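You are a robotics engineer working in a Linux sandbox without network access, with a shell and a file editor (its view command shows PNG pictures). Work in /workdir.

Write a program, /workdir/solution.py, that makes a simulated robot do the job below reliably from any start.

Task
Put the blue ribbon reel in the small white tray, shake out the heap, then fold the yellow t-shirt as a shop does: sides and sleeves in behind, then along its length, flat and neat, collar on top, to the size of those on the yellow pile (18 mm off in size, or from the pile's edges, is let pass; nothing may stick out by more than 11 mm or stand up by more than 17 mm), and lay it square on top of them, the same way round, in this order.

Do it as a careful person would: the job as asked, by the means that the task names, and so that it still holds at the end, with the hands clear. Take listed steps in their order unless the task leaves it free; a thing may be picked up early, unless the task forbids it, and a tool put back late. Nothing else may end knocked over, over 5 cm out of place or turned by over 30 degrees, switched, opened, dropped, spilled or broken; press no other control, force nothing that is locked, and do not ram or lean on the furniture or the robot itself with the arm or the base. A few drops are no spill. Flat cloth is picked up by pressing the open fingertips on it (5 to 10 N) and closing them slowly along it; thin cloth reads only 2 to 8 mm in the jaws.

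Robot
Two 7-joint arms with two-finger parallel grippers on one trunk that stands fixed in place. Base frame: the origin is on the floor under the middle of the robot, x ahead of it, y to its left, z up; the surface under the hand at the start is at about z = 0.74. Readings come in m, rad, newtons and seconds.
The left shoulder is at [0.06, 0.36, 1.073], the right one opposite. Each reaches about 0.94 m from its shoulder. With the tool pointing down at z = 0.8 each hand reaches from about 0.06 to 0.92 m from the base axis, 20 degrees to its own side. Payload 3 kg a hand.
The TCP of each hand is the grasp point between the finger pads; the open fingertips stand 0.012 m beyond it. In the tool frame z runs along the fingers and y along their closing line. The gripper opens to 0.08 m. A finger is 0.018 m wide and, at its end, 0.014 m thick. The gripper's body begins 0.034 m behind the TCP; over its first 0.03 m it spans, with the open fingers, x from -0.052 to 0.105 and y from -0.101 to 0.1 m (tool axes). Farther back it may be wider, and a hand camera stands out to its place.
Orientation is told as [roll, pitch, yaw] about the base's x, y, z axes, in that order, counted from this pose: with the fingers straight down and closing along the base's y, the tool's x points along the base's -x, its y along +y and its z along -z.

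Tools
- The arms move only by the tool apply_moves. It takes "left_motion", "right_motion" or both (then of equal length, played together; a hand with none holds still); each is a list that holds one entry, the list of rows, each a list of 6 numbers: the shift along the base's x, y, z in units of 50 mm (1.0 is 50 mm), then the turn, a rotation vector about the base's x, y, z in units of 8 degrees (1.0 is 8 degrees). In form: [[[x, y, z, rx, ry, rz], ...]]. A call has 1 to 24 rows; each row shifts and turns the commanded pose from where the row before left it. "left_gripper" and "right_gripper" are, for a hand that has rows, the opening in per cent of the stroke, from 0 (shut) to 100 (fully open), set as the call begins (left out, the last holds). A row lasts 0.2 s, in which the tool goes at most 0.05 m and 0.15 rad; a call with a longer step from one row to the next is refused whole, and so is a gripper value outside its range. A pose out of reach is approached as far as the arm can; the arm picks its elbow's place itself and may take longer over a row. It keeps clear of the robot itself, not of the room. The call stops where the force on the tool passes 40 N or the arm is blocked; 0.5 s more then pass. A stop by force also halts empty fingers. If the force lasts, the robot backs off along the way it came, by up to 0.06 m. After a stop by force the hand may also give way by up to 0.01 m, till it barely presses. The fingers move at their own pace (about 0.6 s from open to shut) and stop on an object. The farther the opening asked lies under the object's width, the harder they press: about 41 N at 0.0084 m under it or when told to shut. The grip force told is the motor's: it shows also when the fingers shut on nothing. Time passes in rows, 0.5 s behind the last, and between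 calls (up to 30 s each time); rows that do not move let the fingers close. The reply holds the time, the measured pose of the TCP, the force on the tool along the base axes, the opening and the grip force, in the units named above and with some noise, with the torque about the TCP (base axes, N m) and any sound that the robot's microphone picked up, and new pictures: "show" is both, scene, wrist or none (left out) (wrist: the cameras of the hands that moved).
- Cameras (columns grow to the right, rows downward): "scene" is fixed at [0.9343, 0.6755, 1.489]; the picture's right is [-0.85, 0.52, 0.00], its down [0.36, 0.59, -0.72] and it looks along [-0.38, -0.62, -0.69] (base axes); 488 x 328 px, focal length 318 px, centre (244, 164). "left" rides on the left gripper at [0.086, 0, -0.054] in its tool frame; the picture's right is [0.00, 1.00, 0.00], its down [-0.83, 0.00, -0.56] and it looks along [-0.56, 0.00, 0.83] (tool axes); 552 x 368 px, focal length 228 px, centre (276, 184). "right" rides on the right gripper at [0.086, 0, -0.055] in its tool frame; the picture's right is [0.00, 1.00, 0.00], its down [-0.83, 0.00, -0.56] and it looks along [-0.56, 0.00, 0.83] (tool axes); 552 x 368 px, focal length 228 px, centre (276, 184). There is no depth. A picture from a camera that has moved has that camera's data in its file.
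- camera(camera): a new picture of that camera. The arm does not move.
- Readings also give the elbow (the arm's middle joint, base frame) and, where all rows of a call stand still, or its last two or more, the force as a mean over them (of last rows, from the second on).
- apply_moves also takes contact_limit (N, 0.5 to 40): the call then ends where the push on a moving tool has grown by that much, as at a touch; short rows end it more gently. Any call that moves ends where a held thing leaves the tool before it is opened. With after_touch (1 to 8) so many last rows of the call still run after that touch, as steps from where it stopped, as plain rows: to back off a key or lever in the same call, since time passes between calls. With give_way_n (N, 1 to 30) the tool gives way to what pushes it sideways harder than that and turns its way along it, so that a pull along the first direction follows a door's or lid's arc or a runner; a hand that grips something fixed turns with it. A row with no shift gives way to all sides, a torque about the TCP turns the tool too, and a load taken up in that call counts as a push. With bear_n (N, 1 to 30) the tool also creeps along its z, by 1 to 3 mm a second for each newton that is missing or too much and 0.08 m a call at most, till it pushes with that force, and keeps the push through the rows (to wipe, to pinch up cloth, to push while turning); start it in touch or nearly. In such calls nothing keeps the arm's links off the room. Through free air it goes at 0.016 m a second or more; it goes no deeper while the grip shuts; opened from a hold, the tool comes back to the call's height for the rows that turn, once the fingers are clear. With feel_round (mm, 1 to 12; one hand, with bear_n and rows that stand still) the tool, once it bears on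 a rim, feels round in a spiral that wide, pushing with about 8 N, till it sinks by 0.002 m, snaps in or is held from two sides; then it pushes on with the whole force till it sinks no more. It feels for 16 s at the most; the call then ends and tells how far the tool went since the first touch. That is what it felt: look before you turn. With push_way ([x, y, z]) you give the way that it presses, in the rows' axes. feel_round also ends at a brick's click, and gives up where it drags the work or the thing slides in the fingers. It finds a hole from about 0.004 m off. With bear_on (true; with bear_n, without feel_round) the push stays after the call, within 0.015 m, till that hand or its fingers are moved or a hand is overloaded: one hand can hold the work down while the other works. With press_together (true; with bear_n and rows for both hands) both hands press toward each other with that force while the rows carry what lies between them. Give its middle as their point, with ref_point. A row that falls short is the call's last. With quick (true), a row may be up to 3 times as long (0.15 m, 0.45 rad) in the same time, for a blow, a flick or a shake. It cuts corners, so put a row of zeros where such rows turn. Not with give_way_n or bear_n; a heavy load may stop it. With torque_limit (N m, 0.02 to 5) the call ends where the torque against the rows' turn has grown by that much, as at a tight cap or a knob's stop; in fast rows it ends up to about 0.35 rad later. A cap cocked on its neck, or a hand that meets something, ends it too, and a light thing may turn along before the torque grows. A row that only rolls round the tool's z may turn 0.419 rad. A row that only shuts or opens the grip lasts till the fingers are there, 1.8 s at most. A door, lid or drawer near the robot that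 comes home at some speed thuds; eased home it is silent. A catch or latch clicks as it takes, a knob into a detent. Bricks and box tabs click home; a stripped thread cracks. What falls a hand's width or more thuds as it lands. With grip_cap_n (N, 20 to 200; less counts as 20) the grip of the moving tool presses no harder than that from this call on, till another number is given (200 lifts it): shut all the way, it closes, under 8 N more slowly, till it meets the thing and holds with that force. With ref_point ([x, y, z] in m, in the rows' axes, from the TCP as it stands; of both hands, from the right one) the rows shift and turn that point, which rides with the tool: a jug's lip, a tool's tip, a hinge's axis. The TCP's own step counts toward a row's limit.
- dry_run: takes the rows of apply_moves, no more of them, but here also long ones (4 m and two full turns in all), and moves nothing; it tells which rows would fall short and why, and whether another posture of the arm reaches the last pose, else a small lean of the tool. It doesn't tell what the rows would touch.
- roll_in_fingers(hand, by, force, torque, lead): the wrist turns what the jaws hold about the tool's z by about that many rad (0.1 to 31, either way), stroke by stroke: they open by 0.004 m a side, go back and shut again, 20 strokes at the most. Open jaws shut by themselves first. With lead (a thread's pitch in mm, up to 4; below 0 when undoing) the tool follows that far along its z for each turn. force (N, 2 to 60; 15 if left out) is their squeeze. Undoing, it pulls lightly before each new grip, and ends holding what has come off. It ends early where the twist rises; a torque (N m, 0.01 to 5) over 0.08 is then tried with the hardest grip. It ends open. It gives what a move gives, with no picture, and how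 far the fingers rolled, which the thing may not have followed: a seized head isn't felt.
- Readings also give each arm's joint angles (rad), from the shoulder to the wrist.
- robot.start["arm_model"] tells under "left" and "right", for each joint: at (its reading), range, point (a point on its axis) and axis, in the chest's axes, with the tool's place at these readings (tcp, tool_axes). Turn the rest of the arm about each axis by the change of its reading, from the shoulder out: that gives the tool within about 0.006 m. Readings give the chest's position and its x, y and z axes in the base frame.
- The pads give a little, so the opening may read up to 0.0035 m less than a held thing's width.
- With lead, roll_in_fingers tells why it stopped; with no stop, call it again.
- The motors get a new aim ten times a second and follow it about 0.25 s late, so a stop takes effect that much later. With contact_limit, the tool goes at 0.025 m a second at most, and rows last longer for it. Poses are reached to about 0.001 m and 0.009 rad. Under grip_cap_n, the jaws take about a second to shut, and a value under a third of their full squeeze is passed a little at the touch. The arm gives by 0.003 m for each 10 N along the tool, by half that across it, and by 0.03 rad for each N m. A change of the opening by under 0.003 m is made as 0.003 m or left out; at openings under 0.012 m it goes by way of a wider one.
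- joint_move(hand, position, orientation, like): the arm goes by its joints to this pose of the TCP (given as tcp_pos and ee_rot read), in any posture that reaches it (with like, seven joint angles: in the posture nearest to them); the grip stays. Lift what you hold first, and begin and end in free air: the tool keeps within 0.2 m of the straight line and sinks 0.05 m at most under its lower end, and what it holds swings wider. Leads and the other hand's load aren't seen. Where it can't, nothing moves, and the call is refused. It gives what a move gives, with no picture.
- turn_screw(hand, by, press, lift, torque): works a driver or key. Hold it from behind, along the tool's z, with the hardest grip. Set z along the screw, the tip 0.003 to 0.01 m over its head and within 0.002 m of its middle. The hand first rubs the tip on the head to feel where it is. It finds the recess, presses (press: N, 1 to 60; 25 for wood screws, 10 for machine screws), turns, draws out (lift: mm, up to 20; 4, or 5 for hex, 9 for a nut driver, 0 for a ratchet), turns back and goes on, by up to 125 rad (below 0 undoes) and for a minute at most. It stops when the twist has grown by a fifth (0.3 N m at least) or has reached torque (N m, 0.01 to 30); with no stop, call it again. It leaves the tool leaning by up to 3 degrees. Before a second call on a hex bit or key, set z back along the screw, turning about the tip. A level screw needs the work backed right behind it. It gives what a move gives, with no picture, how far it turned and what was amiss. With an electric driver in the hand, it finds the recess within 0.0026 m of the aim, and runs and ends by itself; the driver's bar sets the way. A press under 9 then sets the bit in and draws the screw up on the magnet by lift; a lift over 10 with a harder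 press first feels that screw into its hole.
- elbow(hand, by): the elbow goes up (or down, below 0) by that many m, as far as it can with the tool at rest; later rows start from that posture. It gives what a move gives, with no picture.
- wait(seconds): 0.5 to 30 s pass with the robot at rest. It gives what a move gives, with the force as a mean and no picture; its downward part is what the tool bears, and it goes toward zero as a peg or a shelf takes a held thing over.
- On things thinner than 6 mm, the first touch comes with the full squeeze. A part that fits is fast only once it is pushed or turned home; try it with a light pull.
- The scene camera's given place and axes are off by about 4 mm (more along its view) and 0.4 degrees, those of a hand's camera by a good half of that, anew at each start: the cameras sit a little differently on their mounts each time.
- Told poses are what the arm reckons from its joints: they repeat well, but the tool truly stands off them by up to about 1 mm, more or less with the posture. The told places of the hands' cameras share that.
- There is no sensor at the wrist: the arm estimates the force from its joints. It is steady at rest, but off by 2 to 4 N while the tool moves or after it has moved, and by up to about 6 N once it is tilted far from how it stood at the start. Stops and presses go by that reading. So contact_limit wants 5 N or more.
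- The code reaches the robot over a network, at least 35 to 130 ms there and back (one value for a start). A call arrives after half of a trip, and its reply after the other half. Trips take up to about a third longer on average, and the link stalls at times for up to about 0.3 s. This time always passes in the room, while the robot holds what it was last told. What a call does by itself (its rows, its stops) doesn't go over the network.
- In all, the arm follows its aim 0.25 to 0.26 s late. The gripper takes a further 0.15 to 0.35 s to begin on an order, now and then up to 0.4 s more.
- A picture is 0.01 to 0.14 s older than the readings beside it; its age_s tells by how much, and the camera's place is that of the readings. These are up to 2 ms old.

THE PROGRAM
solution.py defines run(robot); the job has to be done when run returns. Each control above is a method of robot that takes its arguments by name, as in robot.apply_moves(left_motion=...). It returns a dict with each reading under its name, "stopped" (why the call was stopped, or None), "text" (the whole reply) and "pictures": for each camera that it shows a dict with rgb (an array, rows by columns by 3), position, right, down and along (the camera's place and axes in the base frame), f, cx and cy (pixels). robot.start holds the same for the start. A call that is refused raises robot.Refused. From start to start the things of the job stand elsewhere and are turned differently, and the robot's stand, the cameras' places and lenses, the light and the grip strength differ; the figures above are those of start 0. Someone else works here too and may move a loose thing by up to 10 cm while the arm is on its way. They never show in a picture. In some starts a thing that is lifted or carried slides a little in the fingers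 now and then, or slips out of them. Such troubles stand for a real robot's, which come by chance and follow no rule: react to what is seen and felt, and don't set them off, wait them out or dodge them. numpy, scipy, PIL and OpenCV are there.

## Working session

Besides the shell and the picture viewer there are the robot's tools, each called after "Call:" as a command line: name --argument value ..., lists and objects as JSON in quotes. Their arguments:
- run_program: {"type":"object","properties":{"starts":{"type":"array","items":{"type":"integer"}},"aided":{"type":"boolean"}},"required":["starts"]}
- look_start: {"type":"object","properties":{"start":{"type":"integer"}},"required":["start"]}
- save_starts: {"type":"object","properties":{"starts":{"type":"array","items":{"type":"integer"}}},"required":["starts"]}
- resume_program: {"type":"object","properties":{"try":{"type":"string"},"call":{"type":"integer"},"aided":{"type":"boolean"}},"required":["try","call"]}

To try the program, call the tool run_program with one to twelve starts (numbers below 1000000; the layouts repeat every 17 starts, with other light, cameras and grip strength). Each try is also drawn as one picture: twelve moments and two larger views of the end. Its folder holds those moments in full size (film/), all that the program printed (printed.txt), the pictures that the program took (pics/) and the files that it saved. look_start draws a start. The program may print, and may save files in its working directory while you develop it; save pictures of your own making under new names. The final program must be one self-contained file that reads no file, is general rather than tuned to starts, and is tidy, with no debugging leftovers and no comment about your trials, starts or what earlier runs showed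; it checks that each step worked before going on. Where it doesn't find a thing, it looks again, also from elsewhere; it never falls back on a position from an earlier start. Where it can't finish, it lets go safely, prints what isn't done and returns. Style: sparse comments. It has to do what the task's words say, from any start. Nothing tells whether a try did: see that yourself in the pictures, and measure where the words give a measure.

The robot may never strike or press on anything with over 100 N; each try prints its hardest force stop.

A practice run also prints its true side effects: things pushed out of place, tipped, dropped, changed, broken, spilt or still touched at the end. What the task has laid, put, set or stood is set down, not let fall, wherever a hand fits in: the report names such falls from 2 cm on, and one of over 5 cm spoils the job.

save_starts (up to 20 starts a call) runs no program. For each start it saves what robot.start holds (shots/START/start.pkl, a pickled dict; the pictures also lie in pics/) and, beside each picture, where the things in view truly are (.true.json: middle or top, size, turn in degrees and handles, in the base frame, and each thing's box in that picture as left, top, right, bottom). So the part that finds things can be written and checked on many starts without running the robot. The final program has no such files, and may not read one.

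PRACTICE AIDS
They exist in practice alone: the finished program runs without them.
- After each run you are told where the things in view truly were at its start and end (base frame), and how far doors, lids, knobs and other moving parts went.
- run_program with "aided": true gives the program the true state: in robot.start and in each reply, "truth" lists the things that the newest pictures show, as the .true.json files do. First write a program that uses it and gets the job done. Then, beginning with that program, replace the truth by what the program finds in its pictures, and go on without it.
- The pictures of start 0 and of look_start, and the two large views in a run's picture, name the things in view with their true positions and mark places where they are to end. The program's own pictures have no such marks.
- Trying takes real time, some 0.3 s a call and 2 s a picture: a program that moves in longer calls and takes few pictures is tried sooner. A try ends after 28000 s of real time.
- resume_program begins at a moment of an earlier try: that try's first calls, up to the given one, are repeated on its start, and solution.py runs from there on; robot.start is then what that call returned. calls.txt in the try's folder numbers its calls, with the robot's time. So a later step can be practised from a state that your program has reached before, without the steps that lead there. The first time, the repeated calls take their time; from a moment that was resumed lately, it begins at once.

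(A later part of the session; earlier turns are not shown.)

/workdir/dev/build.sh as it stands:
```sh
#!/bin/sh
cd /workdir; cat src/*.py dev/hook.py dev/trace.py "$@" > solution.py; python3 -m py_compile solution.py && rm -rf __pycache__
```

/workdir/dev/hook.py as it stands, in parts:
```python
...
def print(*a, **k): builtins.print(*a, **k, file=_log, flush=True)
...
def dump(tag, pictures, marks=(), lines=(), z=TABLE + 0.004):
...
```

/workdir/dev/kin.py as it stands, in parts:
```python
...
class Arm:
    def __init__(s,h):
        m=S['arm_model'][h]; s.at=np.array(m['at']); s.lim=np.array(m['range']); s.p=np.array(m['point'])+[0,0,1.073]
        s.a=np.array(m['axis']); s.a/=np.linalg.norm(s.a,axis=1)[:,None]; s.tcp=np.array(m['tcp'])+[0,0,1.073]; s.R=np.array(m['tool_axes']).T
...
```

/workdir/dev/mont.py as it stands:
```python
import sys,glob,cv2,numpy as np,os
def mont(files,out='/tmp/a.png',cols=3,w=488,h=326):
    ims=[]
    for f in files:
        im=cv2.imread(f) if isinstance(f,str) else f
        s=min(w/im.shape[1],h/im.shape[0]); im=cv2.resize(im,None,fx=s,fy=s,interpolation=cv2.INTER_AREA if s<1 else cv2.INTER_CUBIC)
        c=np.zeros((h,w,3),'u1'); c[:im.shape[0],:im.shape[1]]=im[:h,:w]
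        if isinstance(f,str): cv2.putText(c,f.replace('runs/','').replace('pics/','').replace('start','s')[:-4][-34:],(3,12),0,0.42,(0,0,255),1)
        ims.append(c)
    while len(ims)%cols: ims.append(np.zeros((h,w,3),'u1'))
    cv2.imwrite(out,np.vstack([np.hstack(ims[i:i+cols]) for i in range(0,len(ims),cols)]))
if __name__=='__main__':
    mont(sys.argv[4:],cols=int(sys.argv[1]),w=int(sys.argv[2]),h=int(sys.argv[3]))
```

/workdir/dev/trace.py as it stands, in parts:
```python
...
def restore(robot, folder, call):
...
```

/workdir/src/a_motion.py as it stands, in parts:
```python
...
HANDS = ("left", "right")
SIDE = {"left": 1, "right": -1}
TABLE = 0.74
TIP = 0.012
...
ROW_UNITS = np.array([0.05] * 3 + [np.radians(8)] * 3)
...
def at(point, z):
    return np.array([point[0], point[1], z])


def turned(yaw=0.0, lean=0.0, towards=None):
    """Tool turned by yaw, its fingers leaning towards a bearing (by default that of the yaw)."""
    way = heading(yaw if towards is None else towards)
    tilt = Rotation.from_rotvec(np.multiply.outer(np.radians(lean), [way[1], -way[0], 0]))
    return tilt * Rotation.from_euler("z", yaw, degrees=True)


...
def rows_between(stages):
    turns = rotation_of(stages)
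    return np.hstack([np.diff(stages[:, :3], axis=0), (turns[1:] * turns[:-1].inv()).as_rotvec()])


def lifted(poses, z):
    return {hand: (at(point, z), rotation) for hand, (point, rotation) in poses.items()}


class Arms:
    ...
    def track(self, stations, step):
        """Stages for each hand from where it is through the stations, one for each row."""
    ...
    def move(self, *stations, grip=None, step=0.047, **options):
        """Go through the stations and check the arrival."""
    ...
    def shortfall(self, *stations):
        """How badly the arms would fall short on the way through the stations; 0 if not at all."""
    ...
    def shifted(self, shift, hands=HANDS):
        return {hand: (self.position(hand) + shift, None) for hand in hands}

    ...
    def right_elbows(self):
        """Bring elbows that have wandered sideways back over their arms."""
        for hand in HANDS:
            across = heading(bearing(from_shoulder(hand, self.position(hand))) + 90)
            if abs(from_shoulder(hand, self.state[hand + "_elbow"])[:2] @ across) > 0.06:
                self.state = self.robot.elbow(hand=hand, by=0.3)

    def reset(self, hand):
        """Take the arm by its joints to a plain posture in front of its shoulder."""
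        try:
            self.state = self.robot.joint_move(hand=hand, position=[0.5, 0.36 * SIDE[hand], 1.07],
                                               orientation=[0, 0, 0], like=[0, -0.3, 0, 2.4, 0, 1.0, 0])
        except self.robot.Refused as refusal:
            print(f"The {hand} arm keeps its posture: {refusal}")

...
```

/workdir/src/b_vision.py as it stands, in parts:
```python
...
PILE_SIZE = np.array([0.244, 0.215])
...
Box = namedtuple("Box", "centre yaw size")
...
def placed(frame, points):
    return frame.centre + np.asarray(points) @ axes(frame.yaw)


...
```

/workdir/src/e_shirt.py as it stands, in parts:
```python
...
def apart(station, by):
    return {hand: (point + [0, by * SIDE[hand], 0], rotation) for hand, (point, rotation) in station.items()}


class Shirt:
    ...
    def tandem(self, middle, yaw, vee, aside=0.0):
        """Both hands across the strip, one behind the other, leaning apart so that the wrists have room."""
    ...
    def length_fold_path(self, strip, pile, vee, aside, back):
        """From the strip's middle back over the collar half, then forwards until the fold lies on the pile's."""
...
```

View /tmp/a.png

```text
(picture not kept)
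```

```bash
cd /workdir && sed -n '/> make_room/,$p' runs/031_start0/log.txt | grep -v 'TRUE\|^= pile' | cut -c1-250 | tail -95
```

```text
  #67 t=136.9 elbow {'hand': 'right', 'by': 0.3}
> work_on mask(0.125) mask(0.000) real 445
= fit_shirt Lie([0.719, 0.166],0.7,m0.55,ov0.695)
= best_hold (0.087,({left:([0.513, 0.316, 0.752],R),right:([0.502, 0.006, 0.752],R)},0.311,0.460))
> spread {left:([0.513, 0.316, 0.752],R),right:([0.502, 0.006, 0.752],R)} 0.311 0.460 real 445
  #70 t=141.5 left_gr=50.0 right_g=50.0 l [0.511, 0.316, 0.961] [0, 0, -92] F[0.5, 0.8, 0.7] g0.0400 r [0.501, 0.005, 0.961] [0, 0, 88] F[1.2, -0.9, -1.3] g0.0400  
  #71 t=143.5 left_gr=50.0 right_g=50.0 l [0.513, 0.316, 0.763] [0, 0, -92] F[0.3, -0.1, 1.1] g0.0400 r [0.502, 0.007, 0.762] [0, 0, 88] F[1.0, -1.6, 0.1] g0.0400  
  #72 t=144.9 bear_n=7 l [0.512, 0.316, 0.758] [0, 0, -92] F[0.9, -0.2, 0.8] g0.0400 r [0.503, 0.006, 0.754] [0, 0, 88] F[0.4, -2.0, 6.3] g0.0400  
  #73 t=146.3 bear_n=7 l [0.513, 0.316, 0.755] [0, 0, -92] F[-1.7, -0.6, 7.0] g0.0397 r [0.503, 0.006, 0.754] [0, 0, 88] F[-0.7, -1.9, 7.5] g0.0397  
  #74 t=152.5 bear_n=7 left_gr=0.0 right_g=0.0 l [0.514, 0.316, 0.755] [0, 0, -92] F[-0.4, 0.3, 6.8] g0.0040 r [0.503, 0.007, 0.754] [0, 0, 88] F[1.4, -0.6, 6.7] g0.0034  
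  #75 t=155.7  l [0.399, 0.304, 1.266] [0, 0, -90] F[0.2, 0.5, -2.0] g0.0040 r [0.399, -0.006, 1.266] [1, 0, 90] F[0.5, -0.2, -0.5] g0.0034  
  #76 t=158.3 quick=True l [0.399, 0.304, 1.266] [0, 0, -91] F[0.5, 0.2, 0.0] g0.0040 r [0.399, -0.006, 1.266] [1, 0, 90] F[-0.2, -0.2, -0.4] g0.0034  
  #77 t=160.3  l [0.3, 0.305, 1.225] [0, 0, -90] F[0.5, 0.7, -0.6] g0.0040 r [0.301, -0.004, 1.226] [0, 0, 90] F[1.5, -0.5, -1.2] g0.0034  
  #78 t=165.5  l [0.8, 0.306, 0.77] [0, 0, -90] F[-0.3, -0.2, -1.1] g0.0040 r [0.8, -0.005, 0.77] [-15, -7, 91] F[-1.1, -0.4, -0.2] g0.0034  
  #79 t=167.3 left_gr=55.0 right_g=55.0 l [0.801, 0.305, 0.771] [0, 0, -90] F[0.6, 0.0, -0.6] g0.0440 r [0.8, -0.005, 0.77] [-15, -7, 91] F[-0.9, -0.3, 0.3] g0.0434  
  #80 t=169.4  l [0.818, 0.306, 0.881] [0, 0, -90] F[0.4, 0.5, 0.0] g0.0440 r [0.815, -0.004, 0.88] [-16, -8, 91] F[0.1, 0.4, -0.7] g0.0434  
  #81 t=172.8 left_gr=100.0 right_g=100.0 l [0.464, 0.35, 1.22] [0, 10, 0] F[-1.0, 0.6, -0.1] g0.0800 r [0.465, -0.049, 1.221] [0, 10, 0] F[-0.4, -0.1, 0.7] g0.0800  
> work_on mask(0.163) mask(0.004) real 617
= fit_shirt Lie([0.598, 0.153],-178.9,m0.78,ov0.927)
> fold_near_side {left:([0.397, 0.049, 0.752],R),right:([0.794, 0.057, 0.752],R)} 0.420 real 617
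  #84 t=179.0 left_gr=45.0 right_g=45.0 l [0.401, 0.062, 0.971] [0, 1, 1] F[1.2, 0.4, 0.6] g0.0360 r [0.782, 0.051, 0.971] [-5, 32, 173] F[-0.3, -0.2, -0.9] g0.0360  
  #85 t=180.6 left_gr=45.0 right_g=45.0 l [0.397, 0.05, 0.959] [0, 0, 1] F[-0.4, 0.1, -0.1] g0.0360 r [0.796, 0.055, 0.962] [0, 34, -179] F[0.0, -0.2, -2.4] g0.0360  
  #86 t=183.3 left_gr=45.0 right_g=45.0 l [0.398, 0.049, 0.764] [0, 0, 1] F[0.3, 0.4, -0.7] g0.0360 r [0.786, 0.057, 0.762] [0, 34, -179] F[-0.7, 1.5, -0.6] g0.0360  
  #87 t=184.7 bear_n=7 l [0.398, 0.049, 0.755] [0, 0, 1] F[0.9, 0.3, 7.3] g0.0360 r [0.791, 0.058, 0.758] [0, 34, -179] F[-1.4, 0.6, 3.5] g0.0360  
  #88 t=186.1 bear_n=7 l [0.398, 0.049, 0.755] [0, 0, 1] F[1.1, 0.1, 6.8] g0.0360 r [0.793, 0.058, 0.758] [0, 34, -179] F[-3.3, 0.1, 7.7] g0.0363  
  #89 t=188.1 bear_n=7 left_gr=0.0 right_g=0.0 l [0.398, 0.048, 0.755] [0, 0, 1] F[2.1, -0.6, 6.5] g0.0034 r [0.793, 0.058, 0.758] [0, 34, -179] F[-1.0, 0.9, 6.1] g0.0040  
  #90 t=192.3  l [0.54, 0.383, 1.168] [0, 0, -90] F[0.1, 0.5, -0.7] g0.0031 r [0.539, -0.013, 1.165] [0, -1, 90] F[1.9, 0.5, -0.5] g0.0037  
  #91 t=193.9 contact=7 r [0.539, -0.038, 1.164] [0, -1, 90] F[1.3, 2.5, -0.4] g0.0037  
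  #92 t=194.7  l [0.54, 0.395, 1.17] [0, 0, -90] F[0.6, -2.9, -0.6] g0.0031 r [0.54, -0.026, 1.171] [0, 0, 90] F[0.6, 1.3, -0.6] g0.0037  
  #93 t=197.4 quick=True l [0.54, 0.396, 1.17] [0, 0, -90] F[-0.1, -0.7, -0.9] g0.0034 r [0.54, -0.025, 1.171] [0, 0, 90] F[1.3, 2.3, -0.3] g0.0040  
  #94 t=200.2  l [0.79, 0.396, 1.135] [3, 0, -90] F[0.7, -0.6, -0.9] g0.0034 r [0.791, -0.026, 1.135] [-18, -8, 91] F[0.0, 1.1, -1.6] g0.0037  
  #95 t=204.7  l [0.382, 0.396, 0.77] [9, -1, -90] F[-0.4, -1.5, -0.7] g0.0031 r [0.381, -0.026, 0.769] [-22, 0, 90] F[0.9, 2.3, -0.5] g0.0037  
  #96 t=206.5 left_gr=30.0 right_g=30.0 l [0.382, 0.396, 0.77] [9, -1, -90] F[-0.3, -0.6, -0.2] g0.0242 r [0.381, -0.026, 0.769] [-22, 0, 90] F[0.2, 0.8, -0.3] g0.0239  
  #97 t=208.9  l [0.362, 0.396, 0.881] [-4, -1, -90] F[0.5, 0.6, -2.0] g0.0242 r [0.361, -0.026, 0.88] [0, 0, 90] F[0.5, -1.1, -1.2] g0.0239  
> fold_far_side real 771
  #98 t=212.1 left_gr=100.0 right_g=100.0 l [0.509, 0.365, 1.22] [0, 10, 0] F[0.4, 1.4, -1.1] g0.0797 r [0.511, 0.025, 1.219] [0, 10, 0] F[0.5, -0.5, -0.4] g0.0800  
  #99 t=213.2 elbow {'hand': 'right', 'by': 0.3}
= fit_shirt Lie([0.465, 0.185],89.3,m0.93,ov0.959)
= edge_line ([0.008, 0.102],0.004)
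  #102 t=217.0 left_gr=45.0 right_g=45.0 l [0.57, 0.388, 0.96] [0, 0, -90] F[0.6, 0.2, 0.4] g0.0360 r [0.566, -0.039, 0.96] [0, 0, 90] F[0.5, 0.4, 0.5] g0.0360  
  #103 t=219.1 left_gr=45.0 right_g=45.0 l [0.568, 0.387, 0.762] [0, 0, -90] F[0.3, 0.2, -0.1] g0.0360 r [0.567, -0.041, 0.763] [0, 0, 90] F[0.8, -1.0, 0.5] g0.0360  
  #104 t=220.4 bear_n=7 l [0.568, 0.387, 0.755] [0, 0, -90] F[-1.0, 1.5, 5.6] g0.0360 r [0.567, -0.042, 0.755] [0, 0, 89] F[0.2, -0.5, 4.6] g0.0360  
  #105 t=226.6 bear_n=7 left_gr=0.0 right_g=0.0 l [0.569, 0.387, 0.755] [0, 0, -90] F[0.8, 0.8, 6.4] g0.0034 r [0.567, -0.041, 0.755] [0, 0, 89] F[-0.5, -1.4, 6.9] g0.0037  
  #106 t=232.1  l [0.563, 0.389, 0.768] [-22, 0, -90] F[-0.7, 0.8, -0.7] g0.0034 r [0.562, -0.043, 0.767] [23, 0, 90] F[0.3, -0.8, 0.1] g0.0037  
  #107 t=233.9 left_gr=30.0 right_g=30.0 l [0.563, 0.389, 0.768] [-22, 0, -90] F[0.2, 1.3, -1.0] g0.0245 r [0.562, -0.043, 0.767] [23, 0, 90] F[0.2, -0.7, 0.1] g0.0239  
  #108 t=236.1  l [0.583, 0.388, 0.878] [0, 0, -90] F[0.4, -0.6, -0.4] g0.0245 r [0.582, -0.044, 0.877] [-1, 0, 90] F[1.4, -0.1, 0.1] g0.0239  
  #109 t=239.2 left_gr=100.0 right_g=100.0 l [0.51, 0.365, 1.22] [0, 10, 0] F[0.5, 2.0, -0.6] g0.0800 r [0.51, 0.025, 1.22] [0, 10, 0] F[1.4, -0.1, 0.4] g0.0800  
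= edge_line ([-0.003, 0.101],0.002)
= edge_line ([0.013, -0.099],0.003)
= find_strip (Box([0.465, 0.183],90.3,[0.486, 0.201]),0.004)
> fold_onto_pile Box([0.465, 0.183],90.3,[0.486, 0.201]) real 877
> bring Box([0.467, -0.235],90.3,[0.3, 0.25]) real 877
> slide Box([0.424, -0.235],90.3,[0.3, 0.25]) Box([0.467, -0.235],90.3,[0.3, 0.25]) real 877
  #112 t=244.9 left_gr=35.0 right_g=35.0 l [0.29, -0.17, 0.781] [0, -11, -45] F[0.7, 0.5, 0.3] g0.0282 r [0.559, -0.483, 0.782] [0, -11, 135] F[0.8, 0.2, 1.1] g0.0285  
  #113 t=246.3  l [0.293, -0.169, 0.755] [0, -11, -45] F[-0.4, -0.3, -1.0] g0.0282 r [0.558, -0.483, 0.754] [0, -11, 135] F[-3.8, 3.0, 11.4] g0.0285 stopped in row 3 (right hand): the force on the tool passed its limit at 40 N (the readings are from 
Trying the mat again: a move was stopped: stopped in row 3 (right hand): the force on the tool passed its limit at 40 N (the readings are from after the stop); the commanded pose is now the measured one
> look_at_pile [0.467, -0.235] real 883
  #114 t=248.0 left_gr=100.0 right_g=100.0 l [0.293, -0.169, 0.88] [0, -11, -45] F[1.2, -0.9, 0.1] g0.0797 r [0.558, -0.484, 0.88] [0, -11, 135] F[0.5, -0.8, 0.3] g0.0797  
  #115 t=252.2 left_gr=100.0 right_g=100.0 l [0.468, -0.075, 1.22] [0, 10, 0] F[-0.3, 0.2, -0.2] g0.0797 r [0.465, -0.396, 1.22] [0, 10, 0] F[-0.2, -0.4, 0.4] g0.0797  
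  #116 t=253.4 elbow {'hand': 'right', 'by': 0.3}
> slide Box([0.426, -0.235],90.7,[0.3, 0.25]) Box([0.467, -0.235],90.3,[0.3, 0.25]) real 890
  #119 t=259.9 left_gr=35.0 right_g=35.0 l [0.291, -0.169, 0.781] [0, -11, -44] F[0.6, 1.0, -0.7] g0.0282 r [0.56, -0.482, 0.781] [0, -11, 136] F[1.8, 0.2, 1.1] g0.0282  
  #120 t=261.1  l [0.291, -0.169, 0.755] [0, -11, -44] F[-1.0, 0.8, 1.7] g0.0282 r [0.56, -0.482, 0.755] [0, -11, 136] F[1.7, 0.8, 0.5] g0.0282  
  #121 t=263.3  l [0.34, -0.085, 0.755] [0, -11, -45] F[-7.0, 5.1, 2.3] g0.0285 r [0.593, -0.384, 0.756] [0, -10, 136] F[1.6, -4.9, -0.6] g0.0282  
  #122 t=264.9  l [0.317, -0.059, 0.905] [0, -11, -44] F[-0.4, 0.8, -1.3] g0.0282 r [0.62, -0.411, 0.904] [0, -11, 135] F[0.7, -0.3, -0.6] g0.0282  
> look_at_pile [0.467, -0.235] real 901
  #123 t=269.1 left_gr=100.0 right_g=100.0 l [0.466, -0.075, 1.22] [0, 10, 0] F[0.7, 0.0, -0.5] g0.0800 r [0.466, -0.394, 1.221] [0, 10, 0] F[1.6, -0.8, 0.5] g0.0797  
  #126 t=0.0 dry_run 
= shortfall 0
  #127 t=275.4 left_gr=55.0 right_g=55.0 l [0.376, 0.341, 1.031] [0, -11, 0] F[1.1, -0.4, 0.6] g0.0440 r [0.552, 0.023, 1.029] [0, -9, -180] F[1.1, 0.0, -0.5] g0.0437  
  #128 t=277.2 left_gr=55.0 right_g=55.0 l [0.377, 0.182, 0.871] [0, -11, 0] F[0.2, 0.5, 1.1] g0.0440 r [0.553, 0.183, 0.869] [1, -9, -180] F[0.7, -0.9, -0.5] g0.0437  
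  #129 t=279.5 left_gr=55.0 right_g=55.0 l [0.374, 0.182, 0.767] [0, -11, 0] F[0.7, -0.7, 0.0] g0.0440 r [0.555, 0.183, 0.768] [0, -9, -180] F[0.9, -0.5, 0.6] g0.0437  
  #130 t=280.9 bear_n=7 l [0.375, 0.182, 0.761] [0, -11, 0] F[1.2, 0.1, 0.4] g0.0440 r [0.554, 0.183, 0.758] [0, -8, -180] F[1.6, -0.3, 3.3] g0.0437  
  #131 t=282.2 bear_n=7 l [0.376, 0.182, 0.757] [0, -11, 0] F[-2.1, 2.0, 6.1] g0.0440 r [0.554, 0.184, 0.758] [0, -8, -180] F[2.3, -0.8, 5.3] g0.0437  
  #132 t=288.4 bear_n=7 left_gr=0.0 right_g=0.0 l [0.376, 0.182, 0.756] [0, -11, 0] F[0.7, 0.8, 7.9] g0.0059 r [0.554, 0.184, 0.757] [-1, -8, -180] F[1.8, -0.9, 6.8] g0.0068  
  #133 t=290.6  l [0.378, 0.208, 0.822] [-6, -8, 1] F[0.1, 0.9, -1.6] g0.0056 r [0.551, 0.21, 0.82] [-6, -12, -178] F[0.7, -0.2, 0.3] g0.0065 stopped in row 4 (left hand): the arm was blocked (arm near the robot's body); the commanded pose is now the
Traceback (most recent call last):
  File "solution.py", line 1291, in run
    try: _run(Spy(robot))
         ~~~~^^^^^^^^^^^^
  File "solution.py", line 1198, in run
    shirt.fold_onto_pile(strip)
    ~~~~~~~~~~~~~~~~~~~~^^^^^^^
  File "solution.py", line 1255, in g
    r = f(*a, **k)
  File "solution.py", line 1182, in fold_onto_pile
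    arms.carry(*path, step=0.028)
    ~~~~~~~~~~^^^^^^^^^^^^^^^^^^^
  File "solution.py", line 195, in carry
    self.move(*stations, step=step)
    ~~~~~~~~~^^^^^^^^^^^^^^^^^^^^^^
  File "solution.py", line 177, in move
    raise Trouble(f"a move was stopped: {stopped}")
<run_path>.Trouble: a move was stopped: stopped in row 4 (left hand): the arm was blocked (arm near the robot's body); the commanded pose is now the measured one
```

```bash
cd /workdir && ls runs/031_start0 runs/031_start0/film; tail -8 runs/031_start0/calls.txt | cut -c1-400; python3 dev/mont.py 2 900 620 $(ls runs/031_start0/film/* | tail -4)
```

```text
runs/031_start0:
calls.txt
film
film.png
log.txt
pics
printed.txt
solution.py
state004.pkl
state024.pkl
state034.pkl
state038.pkl
state052.pkl
state069.pkl
state083.pkl
state101.pkl
state111.pkl
state118.pkl
state125.pkl
v004_view.png
v024_view.png
v034_view.png
v038_view.png
v052_view.png
v069_view.png
v083_view.png
v101_view.png
v111_view.png
v118_view.png
v125_view.png

runs/031_start0/film:
00_0s.png
01_20s.png
02_43s.png
03_61s.png
04_81s.png
05_103s.png
06_117s.png
07_144s.png
08_179s.png
09_217s.png
10_260s.png
11_291s.png
126 270.0 s dry_run
127 275.4 s apply_moves
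128 277.2 s apply_moves
129 279.5 s apply_moves
130 280.9 s apply_moves
131 282.2 s apply_moves
132 288.4 s apply_moves
133 290.6 s apply_moves
```

View /tmp/a.png

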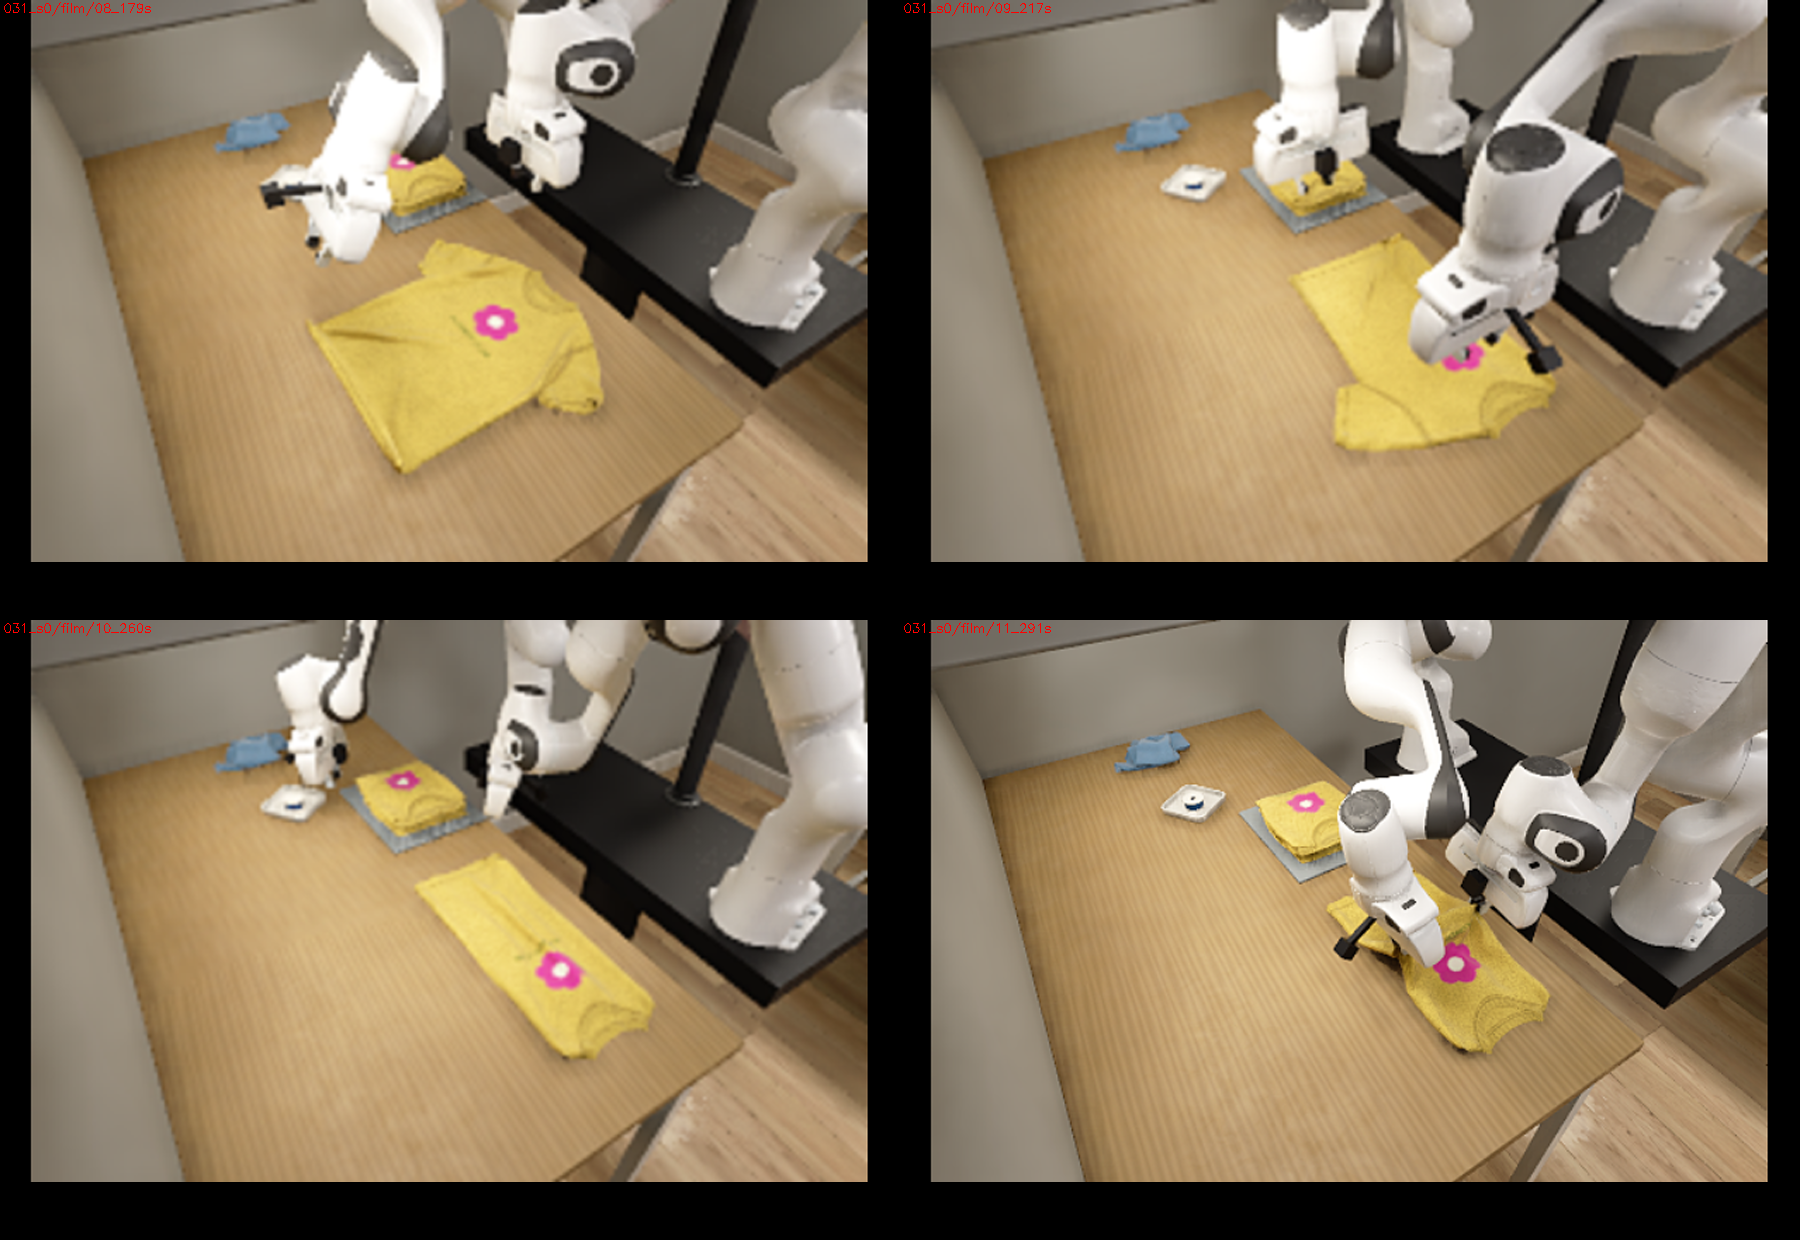

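```bash
cd /workdir && cat > dev/e32.py <<'E'
def run(robot):
    arms, bench, mat, shirt = restore(robot, '031_start0', 38)
    pickle.dump(robot.start.get('arm_model'), open('model.pkl', 'wb'))
    rec = []
    def J(tag): rec.append((tag, {k: v for k, v in arms.state.items() if 'joint' in k or 'elbow' in k or 'tcp' in k or 'rot' in k or k == 'stopped'})); pickle.dump(rec, open('rec.pkl', 'wb'))
    for x, y, vee, aside, back in ((0.465, 0.183, 20, 8, .1), (0.465, 0.183, 28, 8, .1), (0.465, 0.183, 20, 0, .1), (0.465, 0.183, 28, 0, .1), (0.465, 0.183, 20, 16, .1),
                                   (0.51, 0.183, 20, 8, .1), (0.51, 0.183, 28, 8, .1), (0.51, 0.183, 28, 0, .1), (0.51, 0.13, 28, 8, .1), (0.54, 0.183, 28, 8, .1), (0.51, 0.235, 28, 8, .1)):
        tag = (x, y, vee, aside, back); print('=====', tag)
        strip = Box(np.array([x, y]), 90, np.array([0.485, 0.21])); pile = Box(placed(strip, [-0.4175, 0]), strip.yaw, PILE_SIZE)
        try:
            arms.move({hand: (np.array([x, -0.235 + 0.16 * SIDE[hand], 1.22]), turned(0, -10)) for hand in HANDS}); arms.right_elbows()
            poses = shirt.tandem(at(strip.centre, TABLE + TIP + 0.008), strip.yaw, vee)
            way_in = [apart(lifted(poses, 1.03), 0.16), apart(lifted(poses, 0.9), 0.13), lifted(poses, 0.87)]
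            path = shirt.length_fold_path(strip, pile, vee, aside, back)
            arms.shortfall(*way_in, poses, *path)
            arms.move(*way_in, poses, grip=0); J((tag, 'pinch'))
            T = arms.track(path, 0.028)
            print('fine', len(T['left']), arms.robot.dry_run(**{h + '_motion': [(rows_between(T[h])[:24] / ROW_UNITS).tolist()] for h in HANDS})['text'][:400].replace('\n', ' | '))
            arms.shortfall(*path)
            for i, part in enumerate((path[:3], path[3:6], path[6:])):
                arms.move(*part, step=0.028); J((tag, i))
        except Trouble as t:
            J((tag, 'stop')); print('STOP', t)
        try:
            arms.move(apart(arms.shifted([0, 0, 0.04]), 0.1), apart(arms.shifted([0, 0, 0.12]), 0.16))
        except Trouble as t:
            print('STOP2', t)
            for h in HANDS: arms.reset(h)
E
dev/build.sh dev/e32.py
```

```text
(no output)
```

Call:
resume_program --try "031_start0" --call 38 --aided true

```text
start 0: the program ran to its end; ended at 339 s after 104 calls; force stops 0; side effects: tee board was pushed out of place; picture: runs/032_start0/film.png
truly, at the start (base frame, m): blue ribbon reel middle [0.455, 0.069, 0.8], turned -93.0 degrees; small white tray top [0.671, -0.472, 0.744], turned -53.0 degrees; yellow t-shirt middle [0.749, 0.419, 0.775], its own corners (two of the hem, then the upper outer ends) [[0.81, 0.44, 0.741], [0.756, 0.396, 0.741], [0.645, 0.437, 0.742], [0.727, 0.46, 0.741]], the middle of its top edge [0.734, 0.441, 0.817], 17% lying open; folded yellow t-shirt middle [0.521, 0.065, 0.779], turned -93.0 degrees; folded yellow t-shirt middle [0.527, 0.064, 0.758], turned -94.0 degrees; grey pile mat middle [0.525, 0.065, 0.744], turned -93.0 degrees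; small white tray middle [0.671, -0.472, 0.75], turned -53.0 degrees
truly, at the end (base frame, m): blue ribbon reel middle [0.672, -0.472, 0.755], turned -151.0 degrees; small white tray top [0.671, -0.472, 0.744], turned -53.0 degrees; yellow t-shirt middle [0.749, 0.419, 0.775], its own corners (two of the hem, then the upper outer ends) [[0.81, 0.44, 0.741], [0.756, 0.396, 0.741], [0.645, 0.437, 0.742], [0.727, 0.46, 0.741]], the middle of its top edge [0.734, 0.441, 0.817], 17% lying open
```

```bash
cd /workdir; grep -v 'left_gr\|wait' runs/032_start0/log.txt | grep -v '^  #.*dry_run' | grep '=====\|short\|fine\|STOP' | cut -c1-330; python3 - <<'E'
import pickle,numpy as np
np.set_printoptions(precision=3,suppress=True,linewidth=200)
print(pickle.load(open('/workdir/runs/032_start0/model.pkl','rb')) is None)
R=pickle.load(open('/workdir/runs/032_start0/rec.pkl','rb'))
print(R[0][1].keys())
m=pickle.load(open('/workdir/shots/0/start.pkl','rb'))['arm_model']; print(m['left'])
E
```

```text
===== (0.465, 0.183, 20, 8, 0.1)
= shortfall 0.027
STOP the left hand did not arrive
===== (0.465, 0.183, 28, 8, 0.1)
= shortfall 0.058
fine 35 left hand would fall short: row 4, 5, 6, 7, 8 (row 4: the arm would meet the robot's body; short by 0.007 m and 0.017 rad; no clear posture reaches the last pose from here; it does with the tool turned by [0.0, -0.262, 0.035] rad about the base axes)
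= shortfall 0.160
  #53 t=96.2  l [0.378, 0.214, 0.83] [-5, -9, 1] F[1.7, 0.5, -0.4] g0.0000 r [0.552, 0.218, 0.837] [-8, -15, -178] F[1.0, -1.3, 0.5] g0.0000  left hand out of reach, approached as far as the arm can: row 4 (row 4: the arm would meet the robot's body; short by 0.007 m and 0.017 rad)
STOP the left hand did not arrive
  #54 t=97.0  l [0.378, 0.214, 0.83] [-5, -9, 1] F[1.3, 1.3, -0.8] g0.0000 r [0.551, 0.185, 0.85] [-8, -15, -178] F[0.9, 0.0, 1.1] g0.0000  left hand out of reach, approached as far as the arm can: row 1 (row 1: the arm would meet the robot's body; short by 0.036 m and 0.07 rad)
STOP2 the left hand did not arrive
===== (0.465, 0.183, 20, 0, 0.1)
= shortfall 0
fine 35 every row is in reach
= shortfall 0
===== (0.465, 0.183, 28, 0, 0.1)
= shortfall 0
fine 35 every row is in reach
= shortfall 0
===== (0.465, 0.183, 20, 16, 0.1)
= shortfall 0
fine 35 left hand would fall short: row 5, 6, 7, 8, 11, 24 (row 5: joint 6, 7 at its end (1 is at the shoulder); short by 0.027 m and 0.07 rad; another posture of the arm reaches the last pose)
= shortfall 0.256
  #85 t=176.8  l [0.377, 0.22, 0.836] [-14, -4, 1] F[-1.0, 1.0, -1.0] g0.0000 r [0.553, 0.234, 0.859] [-17, -18, -175] F[0.8, -0.5, -1.0] g0.0000  left hand out of reach, approached as far as the arm can: row 5 (row 5: joint 6, 7 at its end (1 is at the shoulder); short by 0.027 m and 0.07 rad)
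STOP the left hand did not arrive
  #86 t=178.4  l [0.377, 0.226, 0.837] [-14, -4, 1] F[-0.2, -0.2, -0.5] g0.0000 r [0.553, 0.201, 0.873] [-17, -18, -175] F[1.4, -0.3, -0.5] g0.0000  left hand out of reach, approached as far as the arm can: row 1 (row 1: joint 6, 7 at its end (1 is at the shoulder); short by 0.03 m and 0.052 rad)
STOP2 the left hand did not arrive
===== (0.51, 0.183, 20, 8, 0.1)
= shortfall 0
fine 35 every row is in reach
= shortfall 0
===== (0.51, 0.183, 28, 8, 0.1)
= shortfall 0
fine 35 every row is in reach
= shortfall 0
===== (0.51, 0.183, 28, 0, 0.1)
= shortfall 0.068
STOP the left hand did not arrive
===== (0.51, 0.13, 28, 8, 0.1)
= shortfall 0
fine 35 every row is in reach
= shortfall 0
===== (0.54, 0.183, 28, 8, 0.1)
= shortfall 0
fine 35 every row is in reach
= shortfall 0
===== (0.51, 0.235, 28, 8, 0.1)
= shortfall 0
STOP the left hand did not arrive
False
dict_keys(['stopped', 'left_tcp_pos', 'left_ee_rot', 'left_joint angles', 'left_elbow', 'right_tcp_pos', 'right_ee_rot', 'right_joint angles', 'right_elbow', "left joints allow a turn about the tool's z of", "right joints allow a turn about the tool's z of"])
{'at': [0.01623, -0.27698, 0.00628, 2.37784, 0.00192, 1.04057, 0.02164], 'range': [[-2.86234, 2.86234], [-1.72788, 1.72788], [-2.86234, 2.86234], [0.10472, 3.03687], [-2.86234, 2.86234], [-0.57596, 3.12414], [-3.64774, 2.07694]], 'point': [[0.06, 0.36, 0.0], [0.06, 0.36, 0.0], [-0.0264, 0.3614, 0.304], [0.0529, 0.3596, 0.3265], [0.4259, 0.3515, 0.2036], [0.4259, 0.3515, 0.2036], [0.5139, 0.3497, 0.0966]], 'axis': [[0.0, 0.0, -1.0], [0.0162, 0.9999, 0.0], [0.2734, -0.0044, -0.9619], [0.0222, 0.9998, 0.0017], [-0.8626, 0.0183, 0.5055], [0.0213, 0.9998, 0.0001], [-0.0002, -0.0001, 1.0]], 'slides': [False, False, False, False, False, False,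 False], 'tcp': [0.5139, 0.3497, -0.0034], 'tool_axes': [[-1.0, -0.0004, -0.0002], [-0.0004, 1.0, 0.0001], [0.0002, 0.0001, -1.0]]}
```

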